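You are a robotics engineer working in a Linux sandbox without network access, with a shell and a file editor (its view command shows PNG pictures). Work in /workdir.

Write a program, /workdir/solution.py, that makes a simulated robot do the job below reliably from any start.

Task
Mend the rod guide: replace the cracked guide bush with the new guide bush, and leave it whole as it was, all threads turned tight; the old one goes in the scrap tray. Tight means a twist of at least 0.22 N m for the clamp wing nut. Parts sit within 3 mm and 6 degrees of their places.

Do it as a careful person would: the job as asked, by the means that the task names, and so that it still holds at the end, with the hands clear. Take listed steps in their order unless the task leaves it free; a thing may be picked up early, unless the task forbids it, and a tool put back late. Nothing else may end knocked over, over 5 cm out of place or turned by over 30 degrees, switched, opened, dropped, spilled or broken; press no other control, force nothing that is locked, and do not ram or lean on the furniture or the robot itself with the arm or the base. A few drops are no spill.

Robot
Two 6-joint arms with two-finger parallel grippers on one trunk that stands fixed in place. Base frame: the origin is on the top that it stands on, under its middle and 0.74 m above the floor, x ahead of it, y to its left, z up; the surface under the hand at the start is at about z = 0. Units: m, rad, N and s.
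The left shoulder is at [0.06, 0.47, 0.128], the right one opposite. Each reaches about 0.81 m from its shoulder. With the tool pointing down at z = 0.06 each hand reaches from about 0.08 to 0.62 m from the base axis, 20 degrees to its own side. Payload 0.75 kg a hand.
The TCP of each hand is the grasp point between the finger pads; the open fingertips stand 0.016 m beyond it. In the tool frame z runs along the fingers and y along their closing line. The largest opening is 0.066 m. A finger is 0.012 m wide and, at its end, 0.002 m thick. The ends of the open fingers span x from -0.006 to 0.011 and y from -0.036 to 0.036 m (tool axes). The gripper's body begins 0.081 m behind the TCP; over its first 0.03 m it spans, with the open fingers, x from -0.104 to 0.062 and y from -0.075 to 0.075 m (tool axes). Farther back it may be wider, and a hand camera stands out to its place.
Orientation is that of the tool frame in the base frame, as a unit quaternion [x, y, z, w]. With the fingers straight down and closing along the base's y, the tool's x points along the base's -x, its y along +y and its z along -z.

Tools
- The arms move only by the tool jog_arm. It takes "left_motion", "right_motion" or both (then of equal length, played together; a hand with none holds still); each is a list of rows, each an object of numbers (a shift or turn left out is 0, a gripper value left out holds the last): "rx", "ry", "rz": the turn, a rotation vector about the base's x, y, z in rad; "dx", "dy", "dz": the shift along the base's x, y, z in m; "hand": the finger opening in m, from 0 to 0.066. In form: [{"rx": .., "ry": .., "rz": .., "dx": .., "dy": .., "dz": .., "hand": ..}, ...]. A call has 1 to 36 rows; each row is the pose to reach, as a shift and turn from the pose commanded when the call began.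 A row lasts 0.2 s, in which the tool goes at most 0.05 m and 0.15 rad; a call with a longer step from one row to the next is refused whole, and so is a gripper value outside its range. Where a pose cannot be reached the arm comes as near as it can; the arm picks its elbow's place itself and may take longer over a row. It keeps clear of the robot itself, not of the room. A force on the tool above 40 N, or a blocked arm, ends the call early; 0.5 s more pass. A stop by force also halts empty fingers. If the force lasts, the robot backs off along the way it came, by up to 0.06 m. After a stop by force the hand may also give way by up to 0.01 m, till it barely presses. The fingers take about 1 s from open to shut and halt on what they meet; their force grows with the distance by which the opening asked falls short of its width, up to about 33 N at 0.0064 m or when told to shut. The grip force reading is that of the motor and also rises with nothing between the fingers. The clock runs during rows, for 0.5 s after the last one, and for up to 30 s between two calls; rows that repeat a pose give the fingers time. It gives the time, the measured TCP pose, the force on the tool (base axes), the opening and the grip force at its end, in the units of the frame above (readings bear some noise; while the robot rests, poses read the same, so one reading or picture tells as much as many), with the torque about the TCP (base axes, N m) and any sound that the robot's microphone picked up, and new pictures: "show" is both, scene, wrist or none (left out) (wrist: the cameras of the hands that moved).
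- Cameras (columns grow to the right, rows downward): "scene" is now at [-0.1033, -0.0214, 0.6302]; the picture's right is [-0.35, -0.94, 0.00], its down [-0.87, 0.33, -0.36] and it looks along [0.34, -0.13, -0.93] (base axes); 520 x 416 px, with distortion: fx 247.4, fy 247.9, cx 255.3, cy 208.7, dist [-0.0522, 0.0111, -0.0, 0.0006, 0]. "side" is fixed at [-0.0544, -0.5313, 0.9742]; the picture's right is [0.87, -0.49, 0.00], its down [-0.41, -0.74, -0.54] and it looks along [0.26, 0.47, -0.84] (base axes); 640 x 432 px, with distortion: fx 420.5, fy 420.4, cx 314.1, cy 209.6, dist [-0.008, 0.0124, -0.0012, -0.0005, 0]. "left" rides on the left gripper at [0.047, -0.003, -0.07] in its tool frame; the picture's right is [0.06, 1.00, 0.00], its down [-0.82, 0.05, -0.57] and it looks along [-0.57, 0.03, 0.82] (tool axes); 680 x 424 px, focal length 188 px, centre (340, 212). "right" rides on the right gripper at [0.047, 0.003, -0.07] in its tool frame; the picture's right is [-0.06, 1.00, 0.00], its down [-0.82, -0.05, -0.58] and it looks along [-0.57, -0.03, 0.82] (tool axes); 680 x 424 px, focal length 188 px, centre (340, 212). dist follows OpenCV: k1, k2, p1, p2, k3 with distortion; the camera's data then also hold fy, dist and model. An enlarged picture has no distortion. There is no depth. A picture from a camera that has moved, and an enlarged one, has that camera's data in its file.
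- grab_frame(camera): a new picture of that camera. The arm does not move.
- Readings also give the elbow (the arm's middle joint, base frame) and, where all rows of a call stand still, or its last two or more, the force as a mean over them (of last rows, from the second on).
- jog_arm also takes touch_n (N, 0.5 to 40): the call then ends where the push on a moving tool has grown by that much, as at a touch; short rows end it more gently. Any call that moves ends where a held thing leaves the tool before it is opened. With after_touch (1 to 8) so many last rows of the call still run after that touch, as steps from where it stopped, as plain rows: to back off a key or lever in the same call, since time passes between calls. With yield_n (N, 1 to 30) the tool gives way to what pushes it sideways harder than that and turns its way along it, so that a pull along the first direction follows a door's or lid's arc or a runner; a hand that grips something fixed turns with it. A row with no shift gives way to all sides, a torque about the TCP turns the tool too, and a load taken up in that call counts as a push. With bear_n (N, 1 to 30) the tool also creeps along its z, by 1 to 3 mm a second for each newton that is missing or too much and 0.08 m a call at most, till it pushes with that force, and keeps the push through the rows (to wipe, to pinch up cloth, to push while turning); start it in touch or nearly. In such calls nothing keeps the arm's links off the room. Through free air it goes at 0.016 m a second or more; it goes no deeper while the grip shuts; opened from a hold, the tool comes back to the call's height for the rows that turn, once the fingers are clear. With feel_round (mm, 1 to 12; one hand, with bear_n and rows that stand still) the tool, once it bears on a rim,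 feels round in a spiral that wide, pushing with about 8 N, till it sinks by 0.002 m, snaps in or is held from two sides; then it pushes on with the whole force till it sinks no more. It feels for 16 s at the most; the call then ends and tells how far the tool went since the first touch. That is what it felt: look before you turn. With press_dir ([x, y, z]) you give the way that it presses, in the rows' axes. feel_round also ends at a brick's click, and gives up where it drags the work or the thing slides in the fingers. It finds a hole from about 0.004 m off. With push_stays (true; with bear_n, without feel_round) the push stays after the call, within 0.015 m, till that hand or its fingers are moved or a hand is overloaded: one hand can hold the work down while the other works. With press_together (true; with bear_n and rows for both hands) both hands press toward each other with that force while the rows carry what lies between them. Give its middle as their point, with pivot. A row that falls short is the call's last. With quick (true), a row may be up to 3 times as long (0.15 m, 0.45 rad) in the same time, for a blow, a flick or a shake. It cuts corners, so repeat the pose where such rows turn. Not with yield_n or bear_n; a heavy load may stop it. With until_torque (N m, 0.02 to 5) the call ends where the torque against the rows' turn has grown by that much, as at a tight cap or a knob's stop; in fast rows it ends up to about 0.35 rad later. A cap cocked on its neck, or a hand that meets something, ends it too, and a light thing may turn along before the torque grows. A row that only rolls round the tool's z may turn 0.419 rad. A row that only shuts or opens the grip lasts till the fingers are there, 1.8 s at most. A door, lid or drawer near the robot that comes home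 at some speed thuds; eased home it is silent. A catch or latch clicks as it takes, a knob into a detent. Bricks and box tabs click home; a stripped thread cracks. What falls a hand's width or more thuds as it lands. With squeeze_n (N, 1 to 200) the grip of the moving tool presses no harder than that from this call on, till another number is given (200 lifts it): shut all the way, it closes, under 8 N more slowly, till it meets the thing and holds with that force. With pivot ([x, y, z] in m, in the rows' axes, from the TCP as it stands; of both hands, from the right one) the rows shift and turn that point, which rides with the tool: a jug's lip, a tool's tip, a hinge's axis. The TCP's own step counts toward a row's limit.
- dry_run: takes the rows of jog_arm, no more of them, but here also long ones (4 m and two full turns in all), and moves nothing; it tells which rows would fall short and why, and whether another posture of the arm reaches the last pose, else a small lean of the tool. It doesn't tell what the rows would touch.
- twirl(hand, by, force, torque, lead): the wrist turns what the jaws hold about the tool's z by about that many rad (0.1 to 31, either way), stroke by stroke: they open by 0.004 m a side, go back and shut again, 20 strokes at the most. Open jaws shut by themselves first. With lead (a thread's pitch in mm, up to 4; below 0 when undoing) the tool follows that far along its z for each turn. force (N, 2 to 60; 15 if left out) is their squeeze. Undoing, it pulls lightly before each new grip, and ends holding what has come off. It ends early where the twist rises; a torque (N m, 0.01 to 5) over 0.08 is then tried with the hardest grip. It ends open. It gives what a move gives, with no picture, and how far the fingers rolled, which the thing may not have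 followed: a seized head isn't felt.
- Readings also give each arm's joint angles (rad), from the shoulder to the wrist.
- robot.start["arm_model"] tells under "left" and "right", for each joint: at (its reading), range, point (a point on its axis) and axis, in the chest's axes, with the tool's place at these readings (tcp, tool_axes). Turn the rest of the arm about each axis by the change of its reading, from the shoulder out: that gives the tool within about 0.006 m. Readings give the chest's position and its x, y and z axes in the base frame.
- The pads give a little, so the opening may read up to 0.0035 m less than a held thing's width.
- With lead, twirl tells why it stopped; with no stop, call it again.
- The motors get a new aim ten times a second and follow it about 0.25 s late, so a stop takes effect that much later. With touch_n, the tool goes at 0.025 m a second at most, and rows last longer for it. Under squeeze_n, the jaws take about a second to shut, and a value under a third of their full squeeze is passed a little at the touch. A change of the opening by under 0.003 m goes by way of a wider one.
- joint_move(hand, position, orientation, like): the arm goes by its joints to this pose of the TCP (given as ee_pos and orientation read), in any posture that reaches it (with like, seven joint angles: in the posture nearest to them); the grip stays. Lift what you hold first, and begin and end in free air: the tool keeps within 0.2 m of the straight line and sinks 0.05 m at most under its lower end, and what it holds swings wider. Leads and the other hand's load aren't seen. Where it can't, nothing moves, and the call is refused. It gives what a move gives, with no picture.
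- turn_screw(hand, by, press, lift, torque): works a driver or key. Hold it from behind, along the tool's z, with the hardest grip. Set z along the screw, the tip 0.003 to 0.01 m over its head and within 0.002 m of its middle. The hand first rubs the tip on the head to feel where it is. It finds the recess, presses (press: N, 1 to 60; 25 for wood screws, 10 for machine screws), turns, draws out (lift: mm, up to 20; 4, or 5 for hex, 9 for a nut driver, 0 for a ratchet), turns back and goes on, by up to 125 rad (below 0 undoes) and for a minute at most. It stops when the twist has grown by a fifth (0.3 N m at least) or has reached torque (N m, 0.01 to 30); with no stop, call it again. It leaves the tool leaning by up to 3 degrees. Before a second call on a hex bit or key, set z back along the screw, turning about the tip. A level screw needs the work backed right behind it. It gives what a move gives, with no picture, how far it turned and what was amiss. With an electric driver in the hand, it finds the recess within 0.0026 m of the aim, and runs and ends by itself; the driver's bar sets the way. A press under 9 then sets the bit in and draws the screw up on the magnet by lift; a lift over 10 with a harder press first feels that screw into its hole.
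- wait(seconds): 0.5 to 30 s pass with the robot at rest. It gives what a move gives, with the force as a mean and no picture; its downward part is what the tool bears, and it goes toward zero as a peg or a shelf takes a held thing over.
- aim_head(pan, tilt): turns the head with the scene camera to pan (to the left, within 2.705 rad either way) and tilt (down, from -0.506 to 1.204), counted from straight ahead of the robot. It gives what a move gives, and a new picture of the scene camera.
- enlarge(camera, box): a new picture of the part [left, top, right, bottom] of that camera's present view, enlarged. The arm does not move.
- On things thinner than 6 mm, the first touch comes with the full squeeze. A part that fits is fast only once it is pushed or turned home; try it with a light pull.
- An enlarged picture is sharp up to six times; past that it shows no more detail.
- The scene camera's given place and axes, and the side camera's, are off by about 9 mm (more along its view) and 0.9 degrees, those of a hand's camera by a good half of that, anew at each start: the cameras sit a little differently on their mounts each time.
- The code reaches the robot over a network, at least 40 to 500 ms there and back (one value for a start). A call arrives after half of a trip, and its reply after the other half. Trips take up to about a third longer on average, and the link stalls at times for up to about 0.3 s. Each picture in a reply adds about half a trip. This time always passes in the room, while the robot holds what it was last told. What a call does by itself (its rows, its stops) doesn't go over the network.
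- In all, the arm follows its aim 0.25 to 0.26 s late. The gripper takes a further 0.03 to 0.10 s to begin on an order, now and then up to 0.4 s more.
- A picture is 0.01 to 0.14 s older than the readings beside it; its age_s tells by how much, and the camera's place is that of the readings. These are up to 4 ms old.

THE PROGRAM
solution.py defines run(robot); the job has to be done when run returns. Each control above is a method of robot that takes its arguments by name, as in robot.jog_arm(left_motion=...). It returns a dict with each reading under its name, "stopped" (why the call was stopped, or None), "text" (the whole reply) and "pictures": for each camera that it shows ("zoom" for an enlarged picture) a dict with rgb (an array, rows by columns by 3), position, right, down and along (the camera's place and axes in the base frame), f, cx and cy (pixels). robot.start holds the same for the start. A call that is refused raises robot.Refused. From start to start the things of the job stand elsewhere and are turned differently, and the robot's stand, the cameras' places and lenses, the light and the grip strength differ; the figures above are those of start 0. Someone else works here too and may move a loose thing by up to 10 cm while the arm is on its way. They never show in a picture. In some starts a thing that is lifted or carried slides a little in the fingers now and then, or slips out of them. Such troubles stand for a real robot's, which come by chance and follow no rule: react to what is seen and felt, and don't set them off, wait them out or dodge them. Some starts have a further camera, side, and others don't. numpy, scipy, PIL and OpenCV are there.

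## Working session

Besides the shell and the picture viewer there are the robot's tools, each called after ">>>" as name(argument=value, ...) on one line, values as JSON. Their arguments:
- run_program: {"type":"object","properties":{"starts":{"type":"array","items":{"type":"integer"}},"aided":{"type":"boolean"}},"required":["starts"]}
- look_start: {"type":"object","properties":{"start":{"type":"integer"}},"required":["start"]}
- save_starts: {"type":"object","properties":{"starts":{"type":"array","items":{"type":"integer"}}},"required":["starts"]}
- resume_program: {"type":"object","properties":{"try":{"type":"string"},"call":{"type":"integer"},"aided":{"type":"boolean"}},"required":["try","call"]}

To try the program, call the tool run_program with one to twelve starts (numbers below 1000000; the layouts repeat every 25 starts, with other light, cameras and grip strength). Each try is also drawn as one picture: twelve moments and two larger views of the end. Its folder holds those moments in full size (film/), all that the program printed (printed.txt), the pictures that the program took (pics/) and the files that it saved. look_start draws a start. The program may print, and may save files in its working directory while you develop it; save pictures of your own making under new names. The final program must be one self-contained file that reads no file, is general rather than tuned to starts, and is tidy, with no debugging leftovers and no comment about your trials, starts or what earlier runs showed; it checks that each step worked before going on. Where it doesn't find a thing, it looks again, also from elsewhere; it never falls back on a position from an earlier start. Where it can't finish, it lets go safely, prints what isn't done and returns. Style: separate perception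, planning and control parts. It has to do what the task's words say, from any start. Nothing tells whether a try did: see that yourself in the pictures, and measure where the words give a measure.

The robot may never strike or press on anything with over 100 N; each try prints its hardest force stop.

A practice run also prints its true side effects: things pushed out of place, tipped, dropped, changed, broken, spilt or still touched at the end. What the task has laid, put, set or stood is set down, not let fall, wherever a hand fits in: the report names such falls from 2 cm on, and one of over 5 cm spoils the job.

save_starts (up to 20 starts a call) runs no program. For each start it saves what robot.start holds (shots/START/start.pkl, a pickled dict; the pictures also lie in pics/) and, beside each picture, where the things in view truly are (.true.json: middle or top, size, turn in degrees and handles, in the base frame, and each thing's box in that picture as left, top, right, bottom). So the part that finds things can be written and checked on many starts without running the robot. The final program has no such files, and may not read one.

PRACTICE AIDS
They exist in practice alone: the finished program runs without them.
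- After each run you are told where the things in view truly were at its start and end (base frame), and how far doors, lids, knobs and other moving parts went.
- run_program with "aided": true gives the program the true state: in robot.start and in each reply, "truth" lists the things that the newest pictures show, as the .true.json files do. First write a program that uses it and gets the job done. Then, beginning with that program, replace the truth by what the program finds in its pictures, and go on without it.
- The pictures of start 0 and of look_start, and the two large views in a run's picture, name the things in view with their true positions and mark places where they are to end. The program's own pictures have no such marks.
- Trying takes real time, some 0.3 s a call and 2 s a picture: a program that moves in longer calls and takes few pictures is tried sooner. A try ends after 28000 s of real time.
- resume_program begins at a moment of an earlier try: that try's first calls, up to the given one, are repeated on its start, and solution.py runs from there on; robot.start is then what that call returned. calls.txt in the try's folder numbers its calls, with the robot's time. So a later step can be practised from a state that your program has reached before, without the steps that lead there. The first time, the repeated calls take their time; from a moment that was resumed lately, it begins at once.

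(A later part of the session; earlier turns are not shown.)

View /workdir/tmp/a.png

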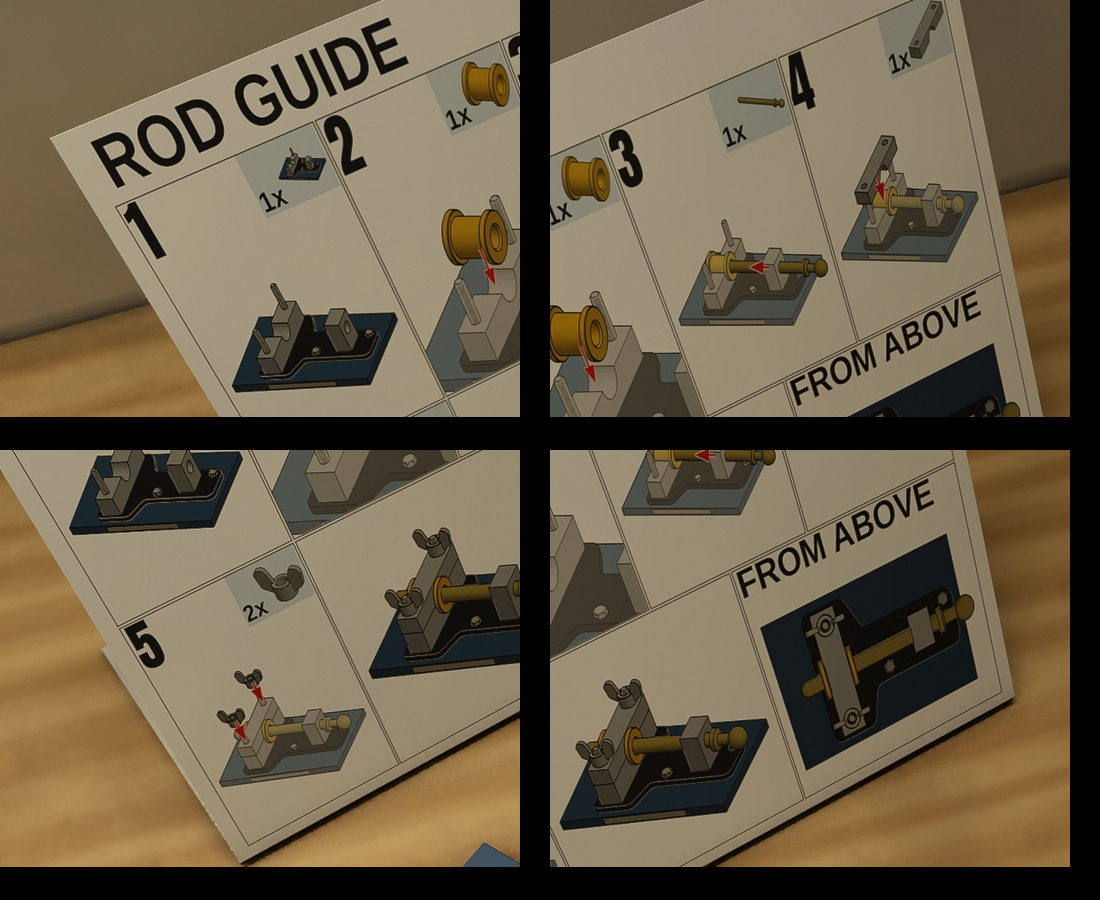

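View /workdir/tmp/b.png

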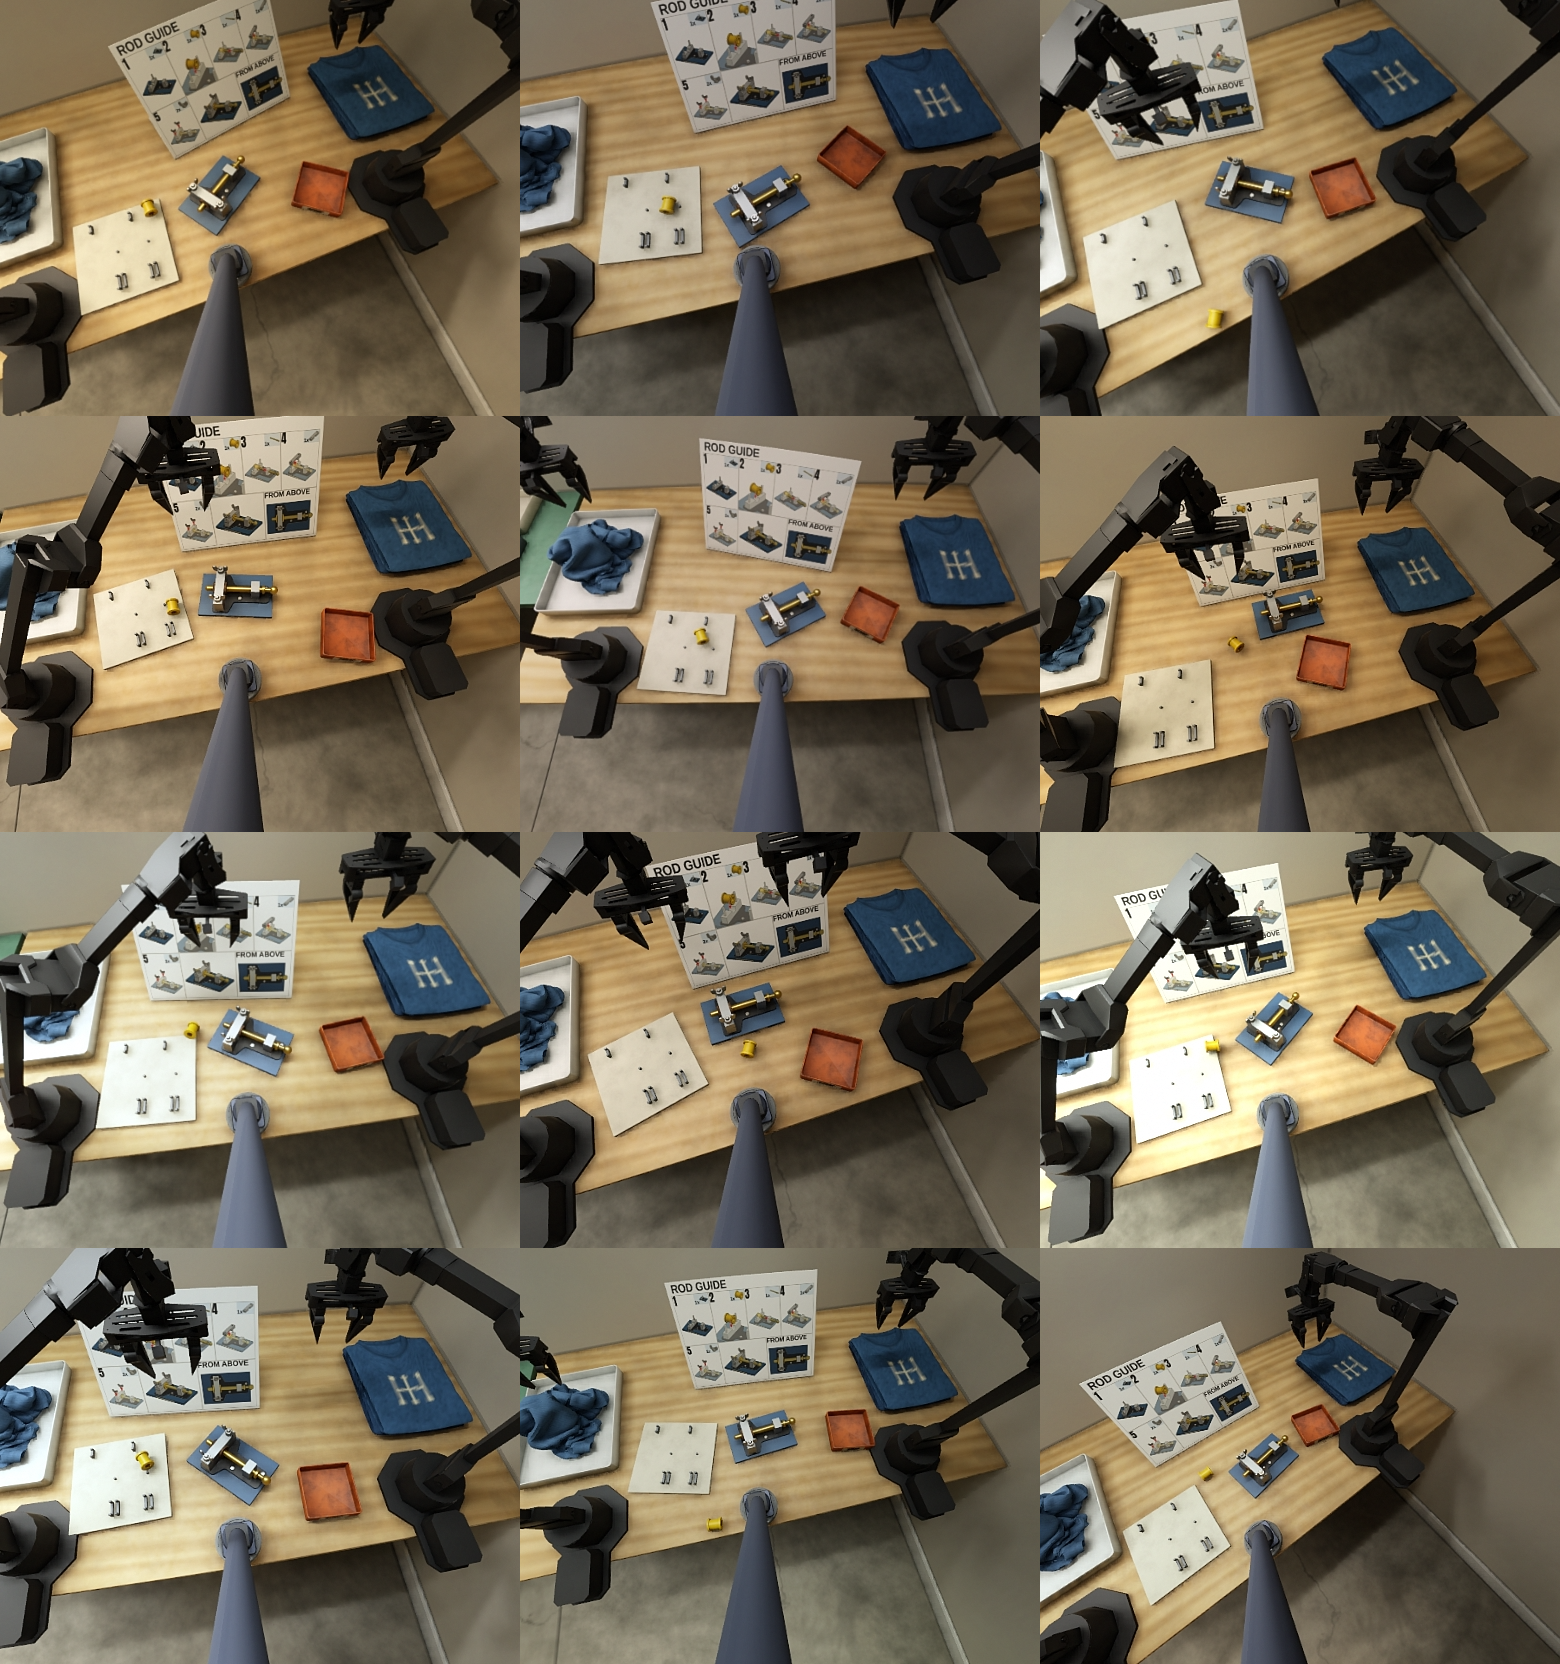

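```bash
cd /workdir; python3 - <<'EOF'
import pickle, numpy as np
s=pickle.load(open('shots/0/start.pkl','rb'))
print(s.keys())
import pprint
pprint.pprint(s['arm_model'],width=200)
for k in range(12):
    s=pickle.load(open(f'shots/{k}/start.pkl','rb'))
    print(k,list(s['pictures']),s['left_ee_pos'],s['left_orientation'],s['left_joint angles'],s['right_ee_pos'],s['head pan, tilt'], s['chest position'])
    for c in ('scene','left'):
        p=s['pictures'][c]; print('    ',{k:v for k,v in p.items() if k in('position','f','cx','cy','fy','dist')})
EOF
grep -o "\['Refused.*\]" runs/002_start0/printed.txt | head -c 1500; sed -n 2p runs/002_start0/printed.txt | head -c 1500
```

```text
dict_keys(['stopped', 'text', 'time_s', 'left_ee_pos', 'left_orientation', 'left_contact_force', 'left_torque', 'left_width', 'left_gripper_force', 'left_joint angles', 'left_elbow', 'right_ee_pos', 'right_orientation', 'right_contact_force', 'right_torque', 'right_width', 'right_gripper_force', 'right_joint angles', 'right_elbow', 'chest position', 'chest axes', 'head pan, tilt', 'pictures', 'arm_model'])
{'left': {'at': [0.00419, -0.06388, 0.0, 1.73346, -0.00157, 1.49243, -0.00244],
          'axis': [[0.0, 0.0, -1.0], [0.0042, 1.0, 0.0], [0.0, 0.0, 0.0], [0.0042, 1.0, 0.0], [-0.9951, 0.0042, 0.0987], [0.0043, 1.0, 0.0015], [0.0206, -0.0016, 0.9998]],
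          'point': [[0.06, 0.47, -0.048], [0.06, 0.47, 0.0], [0.06, 0.47, 0.0], [0.1003, 0.4698, 0.3032], [0.2993, 0.469, 0.2835], [0.3988, 0.4686, 0.2736], [0.3967, 0.4688, 0.1689]],
          'range': [[-3.05433, 3.05433], [-1.81514, 1.22173], [0.0, 0.0], [0.03491, 3.10669], [-3.05433, 3.05433], [-1.8326, 2.19911], [-3.05433, 3.05433]],
          'slides': [False, False, False, False, False, False, False],
          'tcp': [0.3948, 0.4689, 0.0739],
          'tool_axes': [[-0.9998, 0.0059, 0.0198], [0.0059, 1.0, 0.0015], [-0.0198, 0.0016, -0.9998]]},
 'right': {'at': [0.00297, -0.0644, 0.0, 1.73416, -0.00122, 1.49295, -0.00332],
           'axis': [[0.0, 0.0, 1.0], [-0.003, 1.0, 0.0], [0.0, 0.0, 0.0], [-0.003, 1.0, 0.0], [0.9951, 0.003, -0.0989], [-0.0031, 1.0, -0.0011], [-0.0212, -0.0012, -0.9998]],
           'point': [[0.06, -0.47, -0.048], [0.06, -0.47, 0.0], [0.06, -0.47, 0.0], [0.1001, -0.4699, 0.3032], [0.2991, -0.4693, 0.2835], [0.3987, -0.469, 0.2736], [0.3964, -0.4691, 0.1689]],
           'range': [[-3.05433, 3.05433], [-1.81514, 1.22173], [0.0, 0.0], [0.03491, 3.10669], [-3.05433, 3.05433], [-1.8326, 2.19911], [-3.05433, 3.05433]],
           'slides': [False, False, False, False, False, False, False],
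           'tcp': [0.3945, -0.4692, 0.0739],
           'tool_axes': [[-0.9998, -0.0055, 0.0204], [-0.0055, 1.0, -0.0011], [-0.0204, -0.0012, -0.9998]]}}
0 ['scene', 'right', 'left', 'side'] [0.3948, 0.4688, 0.2018] [0.003, 1.0, 0.001, -0.01] [0.003, -0.065, 0.0, 1.733, -0.002, 1.492, -0.002] [0.3945, -0.4692, 0.2018] [-0.361, 1.201] [0.0, -0.0002, 0.1281]
     {'position': array([-0.1033, -0.0214,  0.6302]), 'f': 247.4, 'cx': 255.3, 'cy': 208.7, 'fy': 247.9, 'dist': array([-0.0522,  0.0111, -0.    ,  0.0006,  0.    ])}
     {'position': array([0.35  , 0.4657, 0.2739]), 'f': 188.0, 'cx': 340.0, 'cy': 212.0}
1 ['scene', 'right', 'left', 'side'] [0.3945, 0.4691, 0.2022] [0.0, 1.0, 0.001, -0.01] [0.005, -0.065, 0.0, 1.733, -0.002, 1.492, 0.003] [0.2686, -0.3215, 0.3592] [-0.237, 1.201] [0.0001, -0.0001, 0.1281]
     {'position': array([-0.1011, -0.0142,  0.6303]), 'f': 271.8, 'cx': 255.3, 'cy': 208.7, 'fy': 272.3, 'dist': array([-0.0522,  0.0111, -0.    ,  0.0006,  0.    ])}
     {'position': array([0.3483, 0.4673, 0.2744]), 'f': 188.0, 'cx': 340.0, 'cy': 212.0}
2 ['scene', 'right', 'left', 'side'] [0.2865, 0.0292, 0.2291] [0.003, 1.0, 0.011, -0.005] [1.096, 0.569, 0.0, 0.733, 0.0, 1.866, 1.089] [0.3573, -0.3896, 0.313] [-0.489, 1.201] [0.0, -0.0001, 0.128]
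     {'position': array([-0.1065, -0.0284,  0.6303]), 'f': 265.0, 'cx': 255.3, 'cy': 208.7, 'fy': 265.5, 'dist': array([-0.0522,  0.0111, -0.    ,  0.0006,  0.    ])}
     {'position': array([0.2404, 0.0258, 0.3005]), 'f': 188.0, 'cx': 340.0, 'cy': 212.0}
3 ['scene', 'right', 'left', 'side'] [0.351, 0.039, 0.2295] [0.003, 1.0, 0.009, -0.007] [0.977, 0.796, 0.0, 0.312, 0.002, 2.056, 0.97] [0.3945, -0.4689, 0.2036] [-0.211, 1.201] [-0.0, -0.0001, 0.1282]
     {'position': array([-0.1008, -0.0127,  0.6302]), 'f': 243.0, 'cx': 255.3, 'cy': 208.7, 'fy': 243.4, 'dist': array([-0.0522,  0.0111, -0.    ,  0.0006,  0.    ])}
     {'position': array([0.3039, 0.036 , 0.301 ]), 'f': 188.0, 'cx': 340.0, 'cy': 212.0}
4 ['scene', 'right', 'left', 'side'] [0.3955, 0.471, 0.252] [0.0, 1.0, -0.001, -0.011] [-0.003, -0.065, 0.0, 1.567, 0.002, 1.66, -0.003] [0.383, -0.3309, 0.2592] [-0.019, 1.201] [-0.0001, -0.0002, 0.1278]
     {'position': array([-0.0995, -0.0011,  0.6302]), 'f': 238.0, 'cx': 255.3, 'cy': 208.7, 'fy': 238.5, 'dist': array([-0.0522,  0.0111, -0.    ,  0.0006,  0.    ])}
     {'position': array([0.3489, 0.4678, 0.3236]), 'f': 188.0, 'cx': 340.0, 'cy': 212.0}
5 ['scene', 'right', 'left', 'side'] [0.2838, 0.0524, 0.2625] [0.004, 1.0, 0.01, -0.005] [1.079, 0.496, 0.0, 0.742, 0.002, 1.927, 1.072] [0.3935, -0.3413, 0.2691] [-0.237, 1.063] [0.0, 0.0001, 0.128]
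     {'position': array([-0.0902, -0.0169,  0.6394]), 'f': 239.4, 'cx': 255.3, 'cy': 208.7, 'fy': 239.9, 'dist': array([-0.0522,  0.0111, -0.    ,  0.0006,  0.    ])}
     {'position': array([0.2367, 0.0474, 0.3337]), 'f': 188.0, 'cx': 340.0, 'cy': 212.0}
6 ['scene', 'right', 'left', 'side'] [0.3504, 0.0419, 0.2297] [0.003, 1.0, 0.009, -0.007] [0.974, 0.749, 0.0, 0.401, 0.002, 2.012, 0.969] [0.3101, -0.281, 0.2955] [-0.115, 1.133] [-0.0001, 0.0001, 0.128]
     {'position': array([-0.0941, -0.0077,  0.6345]), 'f': 255.1, 'cx': 255.3, 'cy': 208.7, 'fy': 255.6, 'dist': array([-0.0522,  0.0111, -0.    ,  0.0006,  0.    ])}
     {'position': array([0.3033, 0.0377, 0.3014]), 'f': 188.0, 'cx': 340.0, 'cy': 212.0}
7 ['scene', 'right', 'left', 'side'] [0.345, 0.0726, 0.2297] [0.004, 1.0, 0.01, -0.007] [0.949, 0.531, 0.0, 0.796, 0.0, 1.84, 0.941] [0.2905, -0.2016, 0.3031] [-0.3, 1.164] [-0.0, 0.0, 0.1282]
     {'position': array([-0.0993, -0.0188,  0.6325]), 'f': 257.8, 'cx': 255.3, 'cy': 208.7, 'fy': 258.3, 'dist': array([-0.0522,  0.0111, -0.    ,  0.0006,  0.    ])}
     {'position': array([0.299 , 0.0673, 0.3012]), 'f': 188.0, 'cx': 340.0, 'cy': 212.0}
8 ['scene', 'right', 'left', 'side'] [0.288, 0.0072, 0.2293] [0.003, 1.0, 0.011, -0.005] [1.114, 0.73, 0.0, 0.442, 0.0, 1.995, 1.105] [0.4259, -0.3698, 0.2314] [-0.283, 1.127] [-0.0001, 0.0, 0.1279]
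     {'position': array([-0.0934, -0.0193,  0.6293]), 'f': 253.1, 'cx': 255.3, 'cy': 208.7, 'fy': 253.6, 'dist': array([-0.0522,  0.0111, -0.    ,  0.0006,  0.    ])}
     {'position': array([0.2421, 0.003 , 0.3006]), 'f': 188.0, 'cx': 340.0, 'cy': 212.0}
9 ['scene', 'right', 'left', 'side'] [0.2781, 0.0784, 0.2799] [0.003, 1.0, 0.011, -0.005] [1.063, 0.389, 0.0, 0.855, 0.0, 1.922, 1.056] [0.366, -0.2611, 0.2323] [-0.155, 1.136] [-0.0001, 0.0, 0.1281]
     {'position': array([-0.0949, -0.0101,  0.6343]), 'f': 276.0, 'cx': 255.3, 'cy': 208.7, 'fy': 276.5, 'dist': array([-0.0522,  0.0111, -0.    ,  0.0006,  0.    ])}
     {'position': array([0.2326, 0.0744, 0.3517]), 'f': 188.0, 'cx': 340.0, 'cy': 212.0}
10 ['scene', 'right', 'left', 'side'] [0.395, 0.469, 0.2022] [0.0, 1.0, 0.001, -0.01] [0.003, -0.065, 0.0, 1.733, -0.002, 1.492, 0.003] [0.3943, -0.4718, 0.2018] [-0.22, 1.201] [-0.0001, 0.0002, 0.1279]
     {'position': array([-0.1009, -0.0132,  0.6303]), 'f': 221.1, 'cx': 255.3, 'cy': 208.7, 'fy': 221.6, 'dist': array([-0.0522,  0.0111, -0.    ,  0.0006,  0.    ])}
     {'position': array([0.3497, 0.4665, 0.274 ]), 'f': 188.0, 'cx': 340.0, 'cy': 212.0}
11 ['scene', 'right', 'left', 'side'] [0.3947, 0.4689, 0.2019] [0.0, 1.0, 0.002, -0.01] [0.005, -0.065, 0.0, 1.735, -0.003, 1.491, 0.005] [0.3947, -0.4712, 0.202] [-0.635, 1.082] [0.0001, 0.0002, 0.1279]
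     {'position': array([-0.1034, -0.0418,  0.638 ]), 'f': 214.0, 'cx': 255.3, 'cy': 208.7, 'fy': 214.4, 'dist': array([-0.0522,  0.0111, -0.    ,  0.0006,  0.    ])}
     {'position': array([0.3486, 0.4665, 0.2735]), 'f': 188.0, 'cx': 340.0, 'cy': 212.0}
['Refused', '__class__', '__delattr__', '__dict__', '__dir__', '__doc__', '__eq__', '__firstlineno__', '__format__', '__ge__', '__getattr__', '__getattribute__', '__getstate__', '__gt__', '__hash__', '__init__', '__init_subclass__', '__le__', '__lt__', '__module__', '__ne__', '__new__', '__reduce__', '__reduce_ex__', '__repr__', '__setattr__', '__sizeof__', '__static_attributes__', '__str__', '__subclasshook__', '__weakref__', '_answer', '_n', 'start']
['Refused', '__class__', '__delattr__', '__dict__', '__dir__', '__doc__', '__eq__', '__firstlineno__', '__format__', '__ge__', '__getattr__', '__getattribute__', '__getstate__', '__gt__', '__hash__', '__init__', '__init_subclass__', '__le__', '__lt__', '__module__', '__ne__', '__new__', '__reduce__', '__reduce_ex__', '__repr__', '__setattr__', '__sizeof__', '__static_attributes__', '__str__', '__subclasshook__', '__weakref__', '_answer', '_n', 'start']
```

```bash
cd /workdir; cat > solution.py <<'EOF'
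import numpy as np, pickle
from scipy.spatial.transform import Rotation as Rot
LOG=[]
def down(psi):
    c,s=np.cos(psi),np.sin(psi)
    return np.array([[c,s,0],[s,-c,0],[0,0,-1.]])
class B:
    def __init__(s,robot):
        s.r=robot; s.last=robot.start
    def call(s,name,**k):
        r=getattr(s.r,name)(**k)
        if 'left_ee_pos' in r: s.last=r
        LOG.append((name,k,{a:b for a,b in r.items()}))
        return r
    def pose(s,h):
        return np.array(s.last[h+'_ee_pos']),Rot.from_quat(s.last[h+'_orientation']).as_matrix()
    def move(s,h,p,R,hand=None,hold=1,**k):
        p0,R0=s.pose(h)
        d=np.array(p)-p0; w=Rot.from_matrix(R@R0.T).as_rotvec()
        n=max(1,int(np.ceil(max(np.linalg.norm(d)/0.03,np.linalg.norm(w)/0.14))))
        rows=[]
        for i in list(range(1,n+1))+[n]*hold:
            t=i/n
            row=dict(dx=d[0]*t,dy=d[1]*t,dz=d[2]*t,rx=w[0]*t,ry=w[1]*t,rz=w[2]*t)
            if hand is not None: row['hand']=hand
            rows.append({a:float(b) for a,b in row.items()})
        r=s.call('jog_arm',**{h+'_motion':rows},**k)
        p1,R1=s.pose(h)
        print('move',np.round(p,4),'err',np.round((p1-p)*1e3,1),np.round(np.degrees(Rot.from_matrix(R1@R.T).as_rotvec()),2),r['stopped'],r[h+'_contact_force'],r[h+'_joint angles'])
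        return r
def run(robot):
    b=B(robot)
    G=[t for t in robot.start['truth'] if t['name']=='rod guide'][0]
    c=np.array(G['centre']); c[2]=0; yaw=np.radians(G['yaw'])
    Rg=Rot.from_euler('z',yaw).as_matrix()
    b.move('right',[0.25,-0.2,0.2],down(np.radians(-140)))
    r=b.move('right',c+Rg@[0,0,0.17],down(np.radians(-110)),show='both')
    print(r['text'])
    for (x,y,z,psi) in [(-0.02,0,0.14,0),(-0.04,0,0.11,0),(-0.02,0.0,0.12,45),(0,0.0,0.12,90),(0.0,0,0.12,-45),(0,0.0,0.12,-90),(0.02,0,0.12,-135),(0.04,0,0.12,-180)]:
        b.move('right',c+Rg@[x,y,z],down(yaw+np.radians(psi)))
        r=b.move('right',c+Rg@[x,y,z],down(yaw+np.radians(psi)),show='wrist')
        b.call('enlarge',camera='right',box=[170,20,510,232])
    b.move('right',c+Rg@[0.04,0,0.2],down(yaw+np.radians(-90)))
    for w in (0.066,0.04,0.02,0.0):
        p,R=b.pose('right')
        b.move('right',p,R,hand=w,hold=4,show='wrist')
        b.call('enlarge',camera='right',box=[255,140,425,246])
    pickle.dump(LOG,open('log.pkl','wb'))
EOF
```

```text
(no output)
```

>>> run_program(starts=[0], aided=true)

```text
start 0: the program ran to its end; ended at 45 s after 35 calls; force stops 0; side effects: none; picture: runs/003_start0/film.png
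truly, at the start (base frame, m): rod guide middle [0.198, -0.034, 0.038], turned -55.0 degrees; new guide bush middle [0.216, 0.152, 0.027], turned 9.0 degrees; shift rod middle [0.208, -0.048, 0.042], turned -55.0 degrees; bush clamp middle [0.176, -0.001, 0.051], turned -55.0 degrees; clamp wing nut middle [0.141, -0.026, 0.071], turned -55.0 degrees; clamp wing nut middle [0.21, 0.023, 0.071], turned -55.0 degrees; cracked guide bush middle [0.176, -0.001, 0.042], turned -55.0 degrees; scrap tray top [0.11, -0.29, 0.004], turned -127.0 degrees; blue work t-shirt middle [0.404, 0.557, 0.048], its own corners (two of the hem, then the upper outer ends) [[0.42, 0.581, 0.071], [0.314, 0.531, 0.005], [0.39, 0.574, 0.005], [0.468, 0.439, 0.005]], the middle of its top edge [0.419, 0.511, 0.01], 13% lying open; wash basket middle [0.398, 0.55, 0.02], turned -90.0 degrees; folded work t-shirt middle [0.387, -0.594, 0.029], turned -89.0 degrees; folded work t-shirt middle [0.404, -0.589, 0.009], turned -91.0 degrees; rod guide leaflet middle [0.492, -0.126, 0.133], turned -77.0 degrees; scrap tray middle [0.11, -0.29, 0.015], turned -127.0 degrees; first cream parts board middle [0.131, 0.247, 0.013], turned -91.0 degrees
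truly, at the end (base frame, m): rod guide middle [0.198, -0.034, 0.038], turned -55.0 degrees; new guide bush middle [0.216, 0.152, 0.027], turned 9.0 degrees; shift rod middle [0.208, -0.048, 0.042], turned -55.0 degrees; bush clamp middle [0.176, -0.001, 0.051], turned -55.0 degrees; clamp wing nut middle [0.141, -0.026, 0.071], turned -55.0 degrees; clamp wing nut middle [0.21, 0.023, 0.071], turned -55.0 degrees; cracked guide bush middle [0.176, -0.001, 0.042], turned -55.0 degrees; scrap tray top [0.11, -0.29, 0.004], turned -127.0 degrees; blue work t-shirt middle [0.404, 0.557, 0.048], its own corners (two of the hem, then the upper outer ends) [[0.42, 0.581, 0.071], [0.314, 0.531, 0.005], [0.39, 0.574, 0.005], [0.468, 0.439, 0.005]], the middle of its top edge [0.419, 0.511, 0.01], 13% lying open; wash basket middle [0.398, 0.55, 0.02], turned -90.0 degrees; rod guide leaflet middle [0.492, -0.126, 0.133], turned -77.0 degrees; scrap tray middle [0.11, -0.29, 0.015], turned -127.0 degrees; first cream parts board middle [0.131, 0.247, 0.013], turned -91.0 degrees
 err [-0.7 -2.6 -4.5] [-0.87 -0.19  0.33] None [-2.1, -11.9, -1.6] [1.332, 0.473, 0.0, 1.309, -0.005, 1.375, -0.853]
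move [ 0.1865 -0.0176  0.12  ] err [-1.1  3.5 -8.3] [-0.94  1.12 -0.55] None [3.1, 13.3, 0.1] [1.297, 0.447, 0.0, 1.33, 0.016, 1.386, -1.665]
move [ 0.1865 -0.0176  0.12  ] err [0.4 0.1 0.7] [-0.21  0.25 -0.33] None [4.0, 13.2, 1.7] [1.295, 0.419, 0.0, 1.346, 0.003, 1.381, -1.667]
move [ 0.198 -0.034  0.12 ] err [-0.6  0.   3. ] [0.14 1.85 0.28] None [3.4, 12.0, 1.2] [1.251, 0.375, 0.0, 1.407, 0.031, 1.368, -2.513]
move [ 0.198 -0.034  0.12 ] err [ 3.7 -1.3  0.4] [0.   0.   0.53] None [4.4, 10.6, 0.8] [1.255, 0.372, 0.0, 1.419, 0.0, 1.349, -2.506]
move [ 0.198 -0.034  0.12 ] err [-2.3 -3.   3.6] [-3.05 -0.47  0.34] None [-2.7, -11.6, -2.5] [1.278, 0.393, 0.0, 1.379, -0.024, 1.421, -0.122]
move [ 0.198 -0.034  0.12 ] err [-2.   4.9 -3. ] [-0.15  0.18 -0.3 ] None [2.1, 10.1, 1.6] [1.271, 0.393, 0.0, 1.398, 0.002, 1.356, -0.122]
move [ 0.198 -0.034  0.12 ] err [ 0.7 -0.3 -2.8] [-0.81 -0.86  0.38] None [3.6, 10.3, -0.5] [1.271, 0.38, 0.0, 1.417, -0.017, 1.353, 0.656]
move [ 0.198 -0.034  0.12 ] err [-0.2 -0.9 -2. ] [-0.62  0.05 -0.2 ] None [0.3, 6.3, -0.9] [1.265, 0.379, 0.0, 1.417, -0.002, 1.356, 0.658]
move [ 0.2095 -0.0504  0.12  ] err [-0.2  2.6  3.9] [-0.44 -1.11  0.36] None [3.9, 11.2, 0.1] [1.241, 0.34, 0.0, 1.459, -0.021, 1.346, 1.412]
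move [ 0.2095 -0.0504  0.12  ] err [ 0.4 -0.5 -0.6] [-0.03 -0.34 -0.55] None [3.6, 11.2, -0.3] [1.23, 0.332, 0.0, 1.485, -0.007, 1.325, 1.415]
move [ 0.2209 -0.0668  0.12  ] err [-0.5 -0.1  1. ] [-0.73 -0.91  0.23] None [3.8, 10.8, -0.1] [1.201, 0.298, 0.0, 1.531, -0.019, 1.318, 2.161]
move [ 0.2209 -0.0668  0.12  ] err [-0.  -0.3  0.3] [-0.21 -0.15 -0.44] None [3.5, 10.8, 0.4] [1.192, 0.297, 0.0, 1.536, -0.002, 1.311, 2.159]
move [ 0.2209 -0.0668  0.2   ] err [ 0.8 -2.7  0.3] [-1.52  2.53 -0.56] None [-1.6, -3.2, -4.4] [1.173, 0.279, 0.0, 1.292, 0.031, 1.611, 0.572]
move [ 0.2217 -0.0695  0.2003] err [0.  0.2 0.3] [0. 0. 0.] None [-1.4, -2.8, -4.1] [1.173, 0.279, 0.0, 1.292, 0.031, 1.611, 0.571]
move [ 0.2217 -0.0693  0.2006] err [0.1 0.  0.3] [ 0.15 -0.07  0.14] None [-1.5, -1.7, -2.8] [1.173, 0.279, 0.0, 1.29, 0.031, 1.611, 0.567]
move [ 0.2218 -0.0693  0.2009] err [0.1 0.3 0.3] [ 0.11  0.03 -0.04] None [1.1, 1.8, -0.8] [1.173, 0.279, 0.0, 1.29, 0.031, 1.611, 0.567]
move [ 0.2219 -0.069   0.2012] err [0.  0.3 0.2] [ 0.14 -0.08 -0.  ] None [-0.6, 0.1, -0.7] [1.173, 0.279, 0.0, 1.29, 0.031, 1.609, 0.567]
```

```bash
cd /workdir; d=$(ls -d runs/* | tail -1); ls $d $d/pics; cat $d/printed.txt
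```

```text
runs/003_start0:
calls.txt
film
film.png
log.pkl
pics
printed.txt
solution.py

runs/003_start0/pics:
000_left.json
000_left.png
000_right.json
000_right.png
000_scene.json
000_scene.png
000_side.json
000_side.png
002_right.json
002_right.png
002_scene.json
002_scene.png
004_right.json
004_right.png
005_zoom.json
005_zoom.png
007_right.json
007_right.png
009_zoom.json
009_zoom.png
011_right.json
011_right.png
012_zoom.json
012_zoom.png
015_right.json
015_right.png
016_zoom.json
016_zoom.png
019_right.json
019_right.png
020_zoom.json
020_zoom.png
022_right.json
022_right.png
023_zoom.json
023_zoom.png
026_right.json
026_right.png
027_zoom.json
027_zoom.png
029_right.json
029_right.png
030_zoom.json
030_zoom.png
033_right.json
033_right.png
034_zoom.json
034_zoom.png
035_right.json
035_right.png
036_zoom.json
036_zoom.png
037_right.json
037_right.png
039_zoom.json
039_zoom.png
040_right.json
040_right.png
041_zoom.json
041_zoom.png
move [ 0.25 -0.2   0.2 ] err [-0.5 -3.8 -0.4] [-0.04  0.11  0.24] None [-3.1, -6.8, -3.1] [0.951, -0.101, 0.0, 1.782, 0.0, 1.463, 0.25]
move [ 0.198 -0.034  0.17 ] err [-0.2  0.7 -2.3] [ 0.07 -0.09 -1.03] None [-3.4, -10.9, -3.9] [1.265, 0.349, 0.0, 1.295, -0.002, 1.497, 0.059]
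time_s: 5.0
left_ee_pos: [0.3946, 0.4689, 0.2017]
left_orientation: [0.003, 1.0, 0.001, -0.011]
left_contact_force: [1.9, -0.1, 0.6]
left_torque: [-0.05, 0.03, -0.06]
left_width: 0.0659
left_gripper_force: 0.2
left_joint angles: [0.005, -0.065, 0.0, 1.735, -0.002, 1.492, -0.002]
left_elbow: [0.1015, 0.4696, 0.4326]
right_ee_pos: [0.1978, -0.0333, 0.1677]
right_orientation: [-0.566, 0.824, 0.0, 0.001]
right_contact_force: [-3.4, -10.9, -3.9]
right_torque: [0.06, -0.01, -0.09]
right_width: 0.0659
right_gripper_force: 0.1
right_joint angles: [1.265, 0.349, 0.0, 1.295, -0.002, 1.497, 0.059]
right_elbow: [0.1064, -0.3209, 0.3874]
right joints allow a turn about the tool's z of: [2.967, -2.967]
chest position: [0.0, -0.0002, 0.1281]
chest axes: [[1.0, 0.0, 0.0], [0.0, 1.0, 0.0], [0.0, 0.0, 1.0]]
head pan, tilt: [-0.361, 1.201]
move [ 0.1865 -0.0176  0.14  ] err [ 3.5 -0.2  1.7] [-0.29  0.93 -0.18] None [-0.9, -5.0, 1.0] [1.285, 0.412, 0.0, 1.285, 0.014, 1.454, -0.895]
move [ 0.1865 -0.0176  0.14  ] err [-0.   2.3  1. ] [0.11 0.2  0.74] None [1.4, 4.2, 3.7] [1.299, 0.412, 0.0, 1.288, 0.003, 1.442, -0.897]
move [ 0.1751 -0.0012  0.11  ] err [-1.4 -0.5  1.8] [ 0.61 -0.06  0.23] None [1.8, 2.1, 3.4] [1.332, 0.456, 0.0, 1.314, 0.002, 1.361, -0.855]
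move [ 0.1751 -0.0012  0.11  ] err [-0.7 -2.6 -4.5] [-0.87 -0.19  0.33] None [-2.1, -11.9, -1.6] [1.332, 0.473, 0.0, 1.309, -0.005, 1.375, -0.853]
move [ 0.1865 -0.0176  0.12  ] err [-1.1  3.5 -8.3] [-0.94  1.12 -0.55] None [3.1, 13.3, 0.1] [1.297, 0.447, 0.0, 1.33, 0.016, 1.386, -1.665]
move [ 0.1865 -0.0176  0.12  ] err [0.4 0.1 0.7] [-0.21  0.25 -0.33] None [4.0, 13.2, 1.7] [1.295, 0.419, 0.0, 1.346, 0.003, 1.381, -1.667]
move [ 0.198 -0.034  0.12 ] err [-0.6  0.   3. ] [0.14 1.85 0.28] None [3.4, 12.0, 1.2] [1.251, 0.375, 0.0, 1.407, 0.031, 1.368, -2.513]
move [ 0.198 -0.034  0.12 ] err [ 3.7 -1.3  0.4] [0.   0.   0.53] None [4.4, 10.6, 0.8] [1.255, 0.372, 0.0, 1.419, 0.0, 1.349, -2.506]
move [ 0.198 -0.034  0.12 ] err [-2.3 -3.   3.6] [-3.05 -0.47  0.34] None [-2.7, -11.6, -2.5] [1.278, 0.393, 0.0, 1.379, -0.024, 1.421, -0.122]
move [ 0.198 -0.034  0.12 ] err [-2.   4.9 -3. ] [-0.15  0.18 -0.3 ] None [2.1, 10.1, 1.6] [1.271, 0.393, 0.0, 1.398, 0.002, 1.356, -0.122]
move [ 0.198 -0.034  0.12 ] err [ 0.7 -0.3 -2.8] [-0.81 -0.86  0.38] None [3.6, 10.3, -0.5] [1.271, 0.38, 0.0, 1.417, -0.017, 1.353, 0.656]
move [ 0.198 -0.034  0.12 ] err [-0.2 -0.9 -2. ] [-0.62  0.05 -0.2 ] None [0.3, 6.3, -0.9] [1.265, 0.379, 0.0, 1.417, -0.002, 1.356, 0.658]
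move [ 0.2095 -0.0504  0.12  ] err [-0.2  2.6  3.9] [-0.44 -1.11  0.36] None [3.9, 11.2, 0.1] [1.241, 0.34, 0.0, 1.459, -0.021, 1.346, 1.412]
move [ 0.2095 -0.0504  0.12  ] err [ 0.4 -0.5 -0.6] [-0.03 -0.34 -0.55] None [3.6, 11.2, -0.3] [1.23, 0.332, 0.0, 1.485, -0.007, 1.325, 1.415]
move [ 0.2209 -0.0668  0.12  ] err [-0.5 -0.1  1. ] [-0.73 -0.91  0.23] None [3.8, 10.8, -0.1] [1.201, 0.298, 0.0, 1.531, -0.019, 1.318, 2.161]
move [ 0.2209 -0.0668  0.12  ] err [-0.  -0.3  0.3] [-0.21 -0.15 -0.44] None [3.5, 10.8, 0.4] [1.192, 0.297, 0.0, 1.536, -0.002, 1.311, 2.159]
move [ 0.2209 -0.0668  0.2   ] err [ 0.8 -2.7  0.3] [-1.52  2.53 -0.56] None [-1.6, -3.2, -4.4] [1.173, 0.279, 0.0, 1.292, 0.031, 1.611, 0.572]
move [ 0.2217 -0.0695  0.2003] err [0.  0.2 0.3] [0. 0. 0.] None [-1.4, -2.8, -4.1] [1.173, 0.279, 0.0, 1.292, 0.031, 1.611, 0.571]
move [ 0.2217 -0.0693  0.2006] err [0.1 0.  0.3] [ 0.15 -0.07  0.14] None [-1.5, -1.7, -2.8] [1.173, 0.279, 0.0, 1.29, 0.031, 1.611, 0.567]
move [ 0.2218 -0.0693  0.2009] err [0.1 0.3 0.3] [ 0.11  0.03 -0.04] None [1.1, 1.8, -0.8] [1.173, 0.279, 0.0, 1.29, 0.031, 1.611, 0.567]
move [ 0.2219 -0.069   0.2012] err [0.  0.3 0.2] [ 0.14 -0.08 -0.  ] None [-0.6, 0.1, -0.7] [1.173, 0.279, 0.0, 1.29, 0.031, 1.609, 0.567]
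```

```bash
cd /workdir; cat > mont.py <<'EOF'
import sys
from PIL import Image, ImageDraw
def mont(out, files, cols=2, scale=1.0):
    ims=[Image.open(f).convert('RGB') for f in files]
    ims=[im.resize((int(im.width*scale),int(im.height*scale)),Image.LANCZOS) for im in ims]
    w=max(i.width for i in ims); h=max(i.height for i in ims)
    rows=(len(ims)+cols-1)//cols
    W=Image.new('RGB',(w*cols,h*rows))
    for k,im in enumerate(ims):
        ImageDraw.Draw(im).text((3,3),files[k].split('/')[-1],fill=(255,255,0))
        W.paste(im,((k%cols)*w,(k//cols)*h))
    W.save(out)
if __name__=='__main__':
    mont(sys.argv[1],sys.argv[4:],int(sys.argv[2]),float(sys.argv[3]))
EOF
p=runs/003_start0/pics; python3 mont.py tmp/a.png 2 1 $p/007_right.png $p/009_zoom.png $p/015_right.png $p/016_zoom.png $p/022_right.png $p/023_zoom.png $p/029_right.png $p/030_zoom.png;  python3 mont.py tmp/b.png 2 1 $p/002_scene.png $p/034_zoom.png $p/037_right.png $p/039_zoom.png $p/040_right.png $p/041_zoom.png
```

```text
(no output)
```

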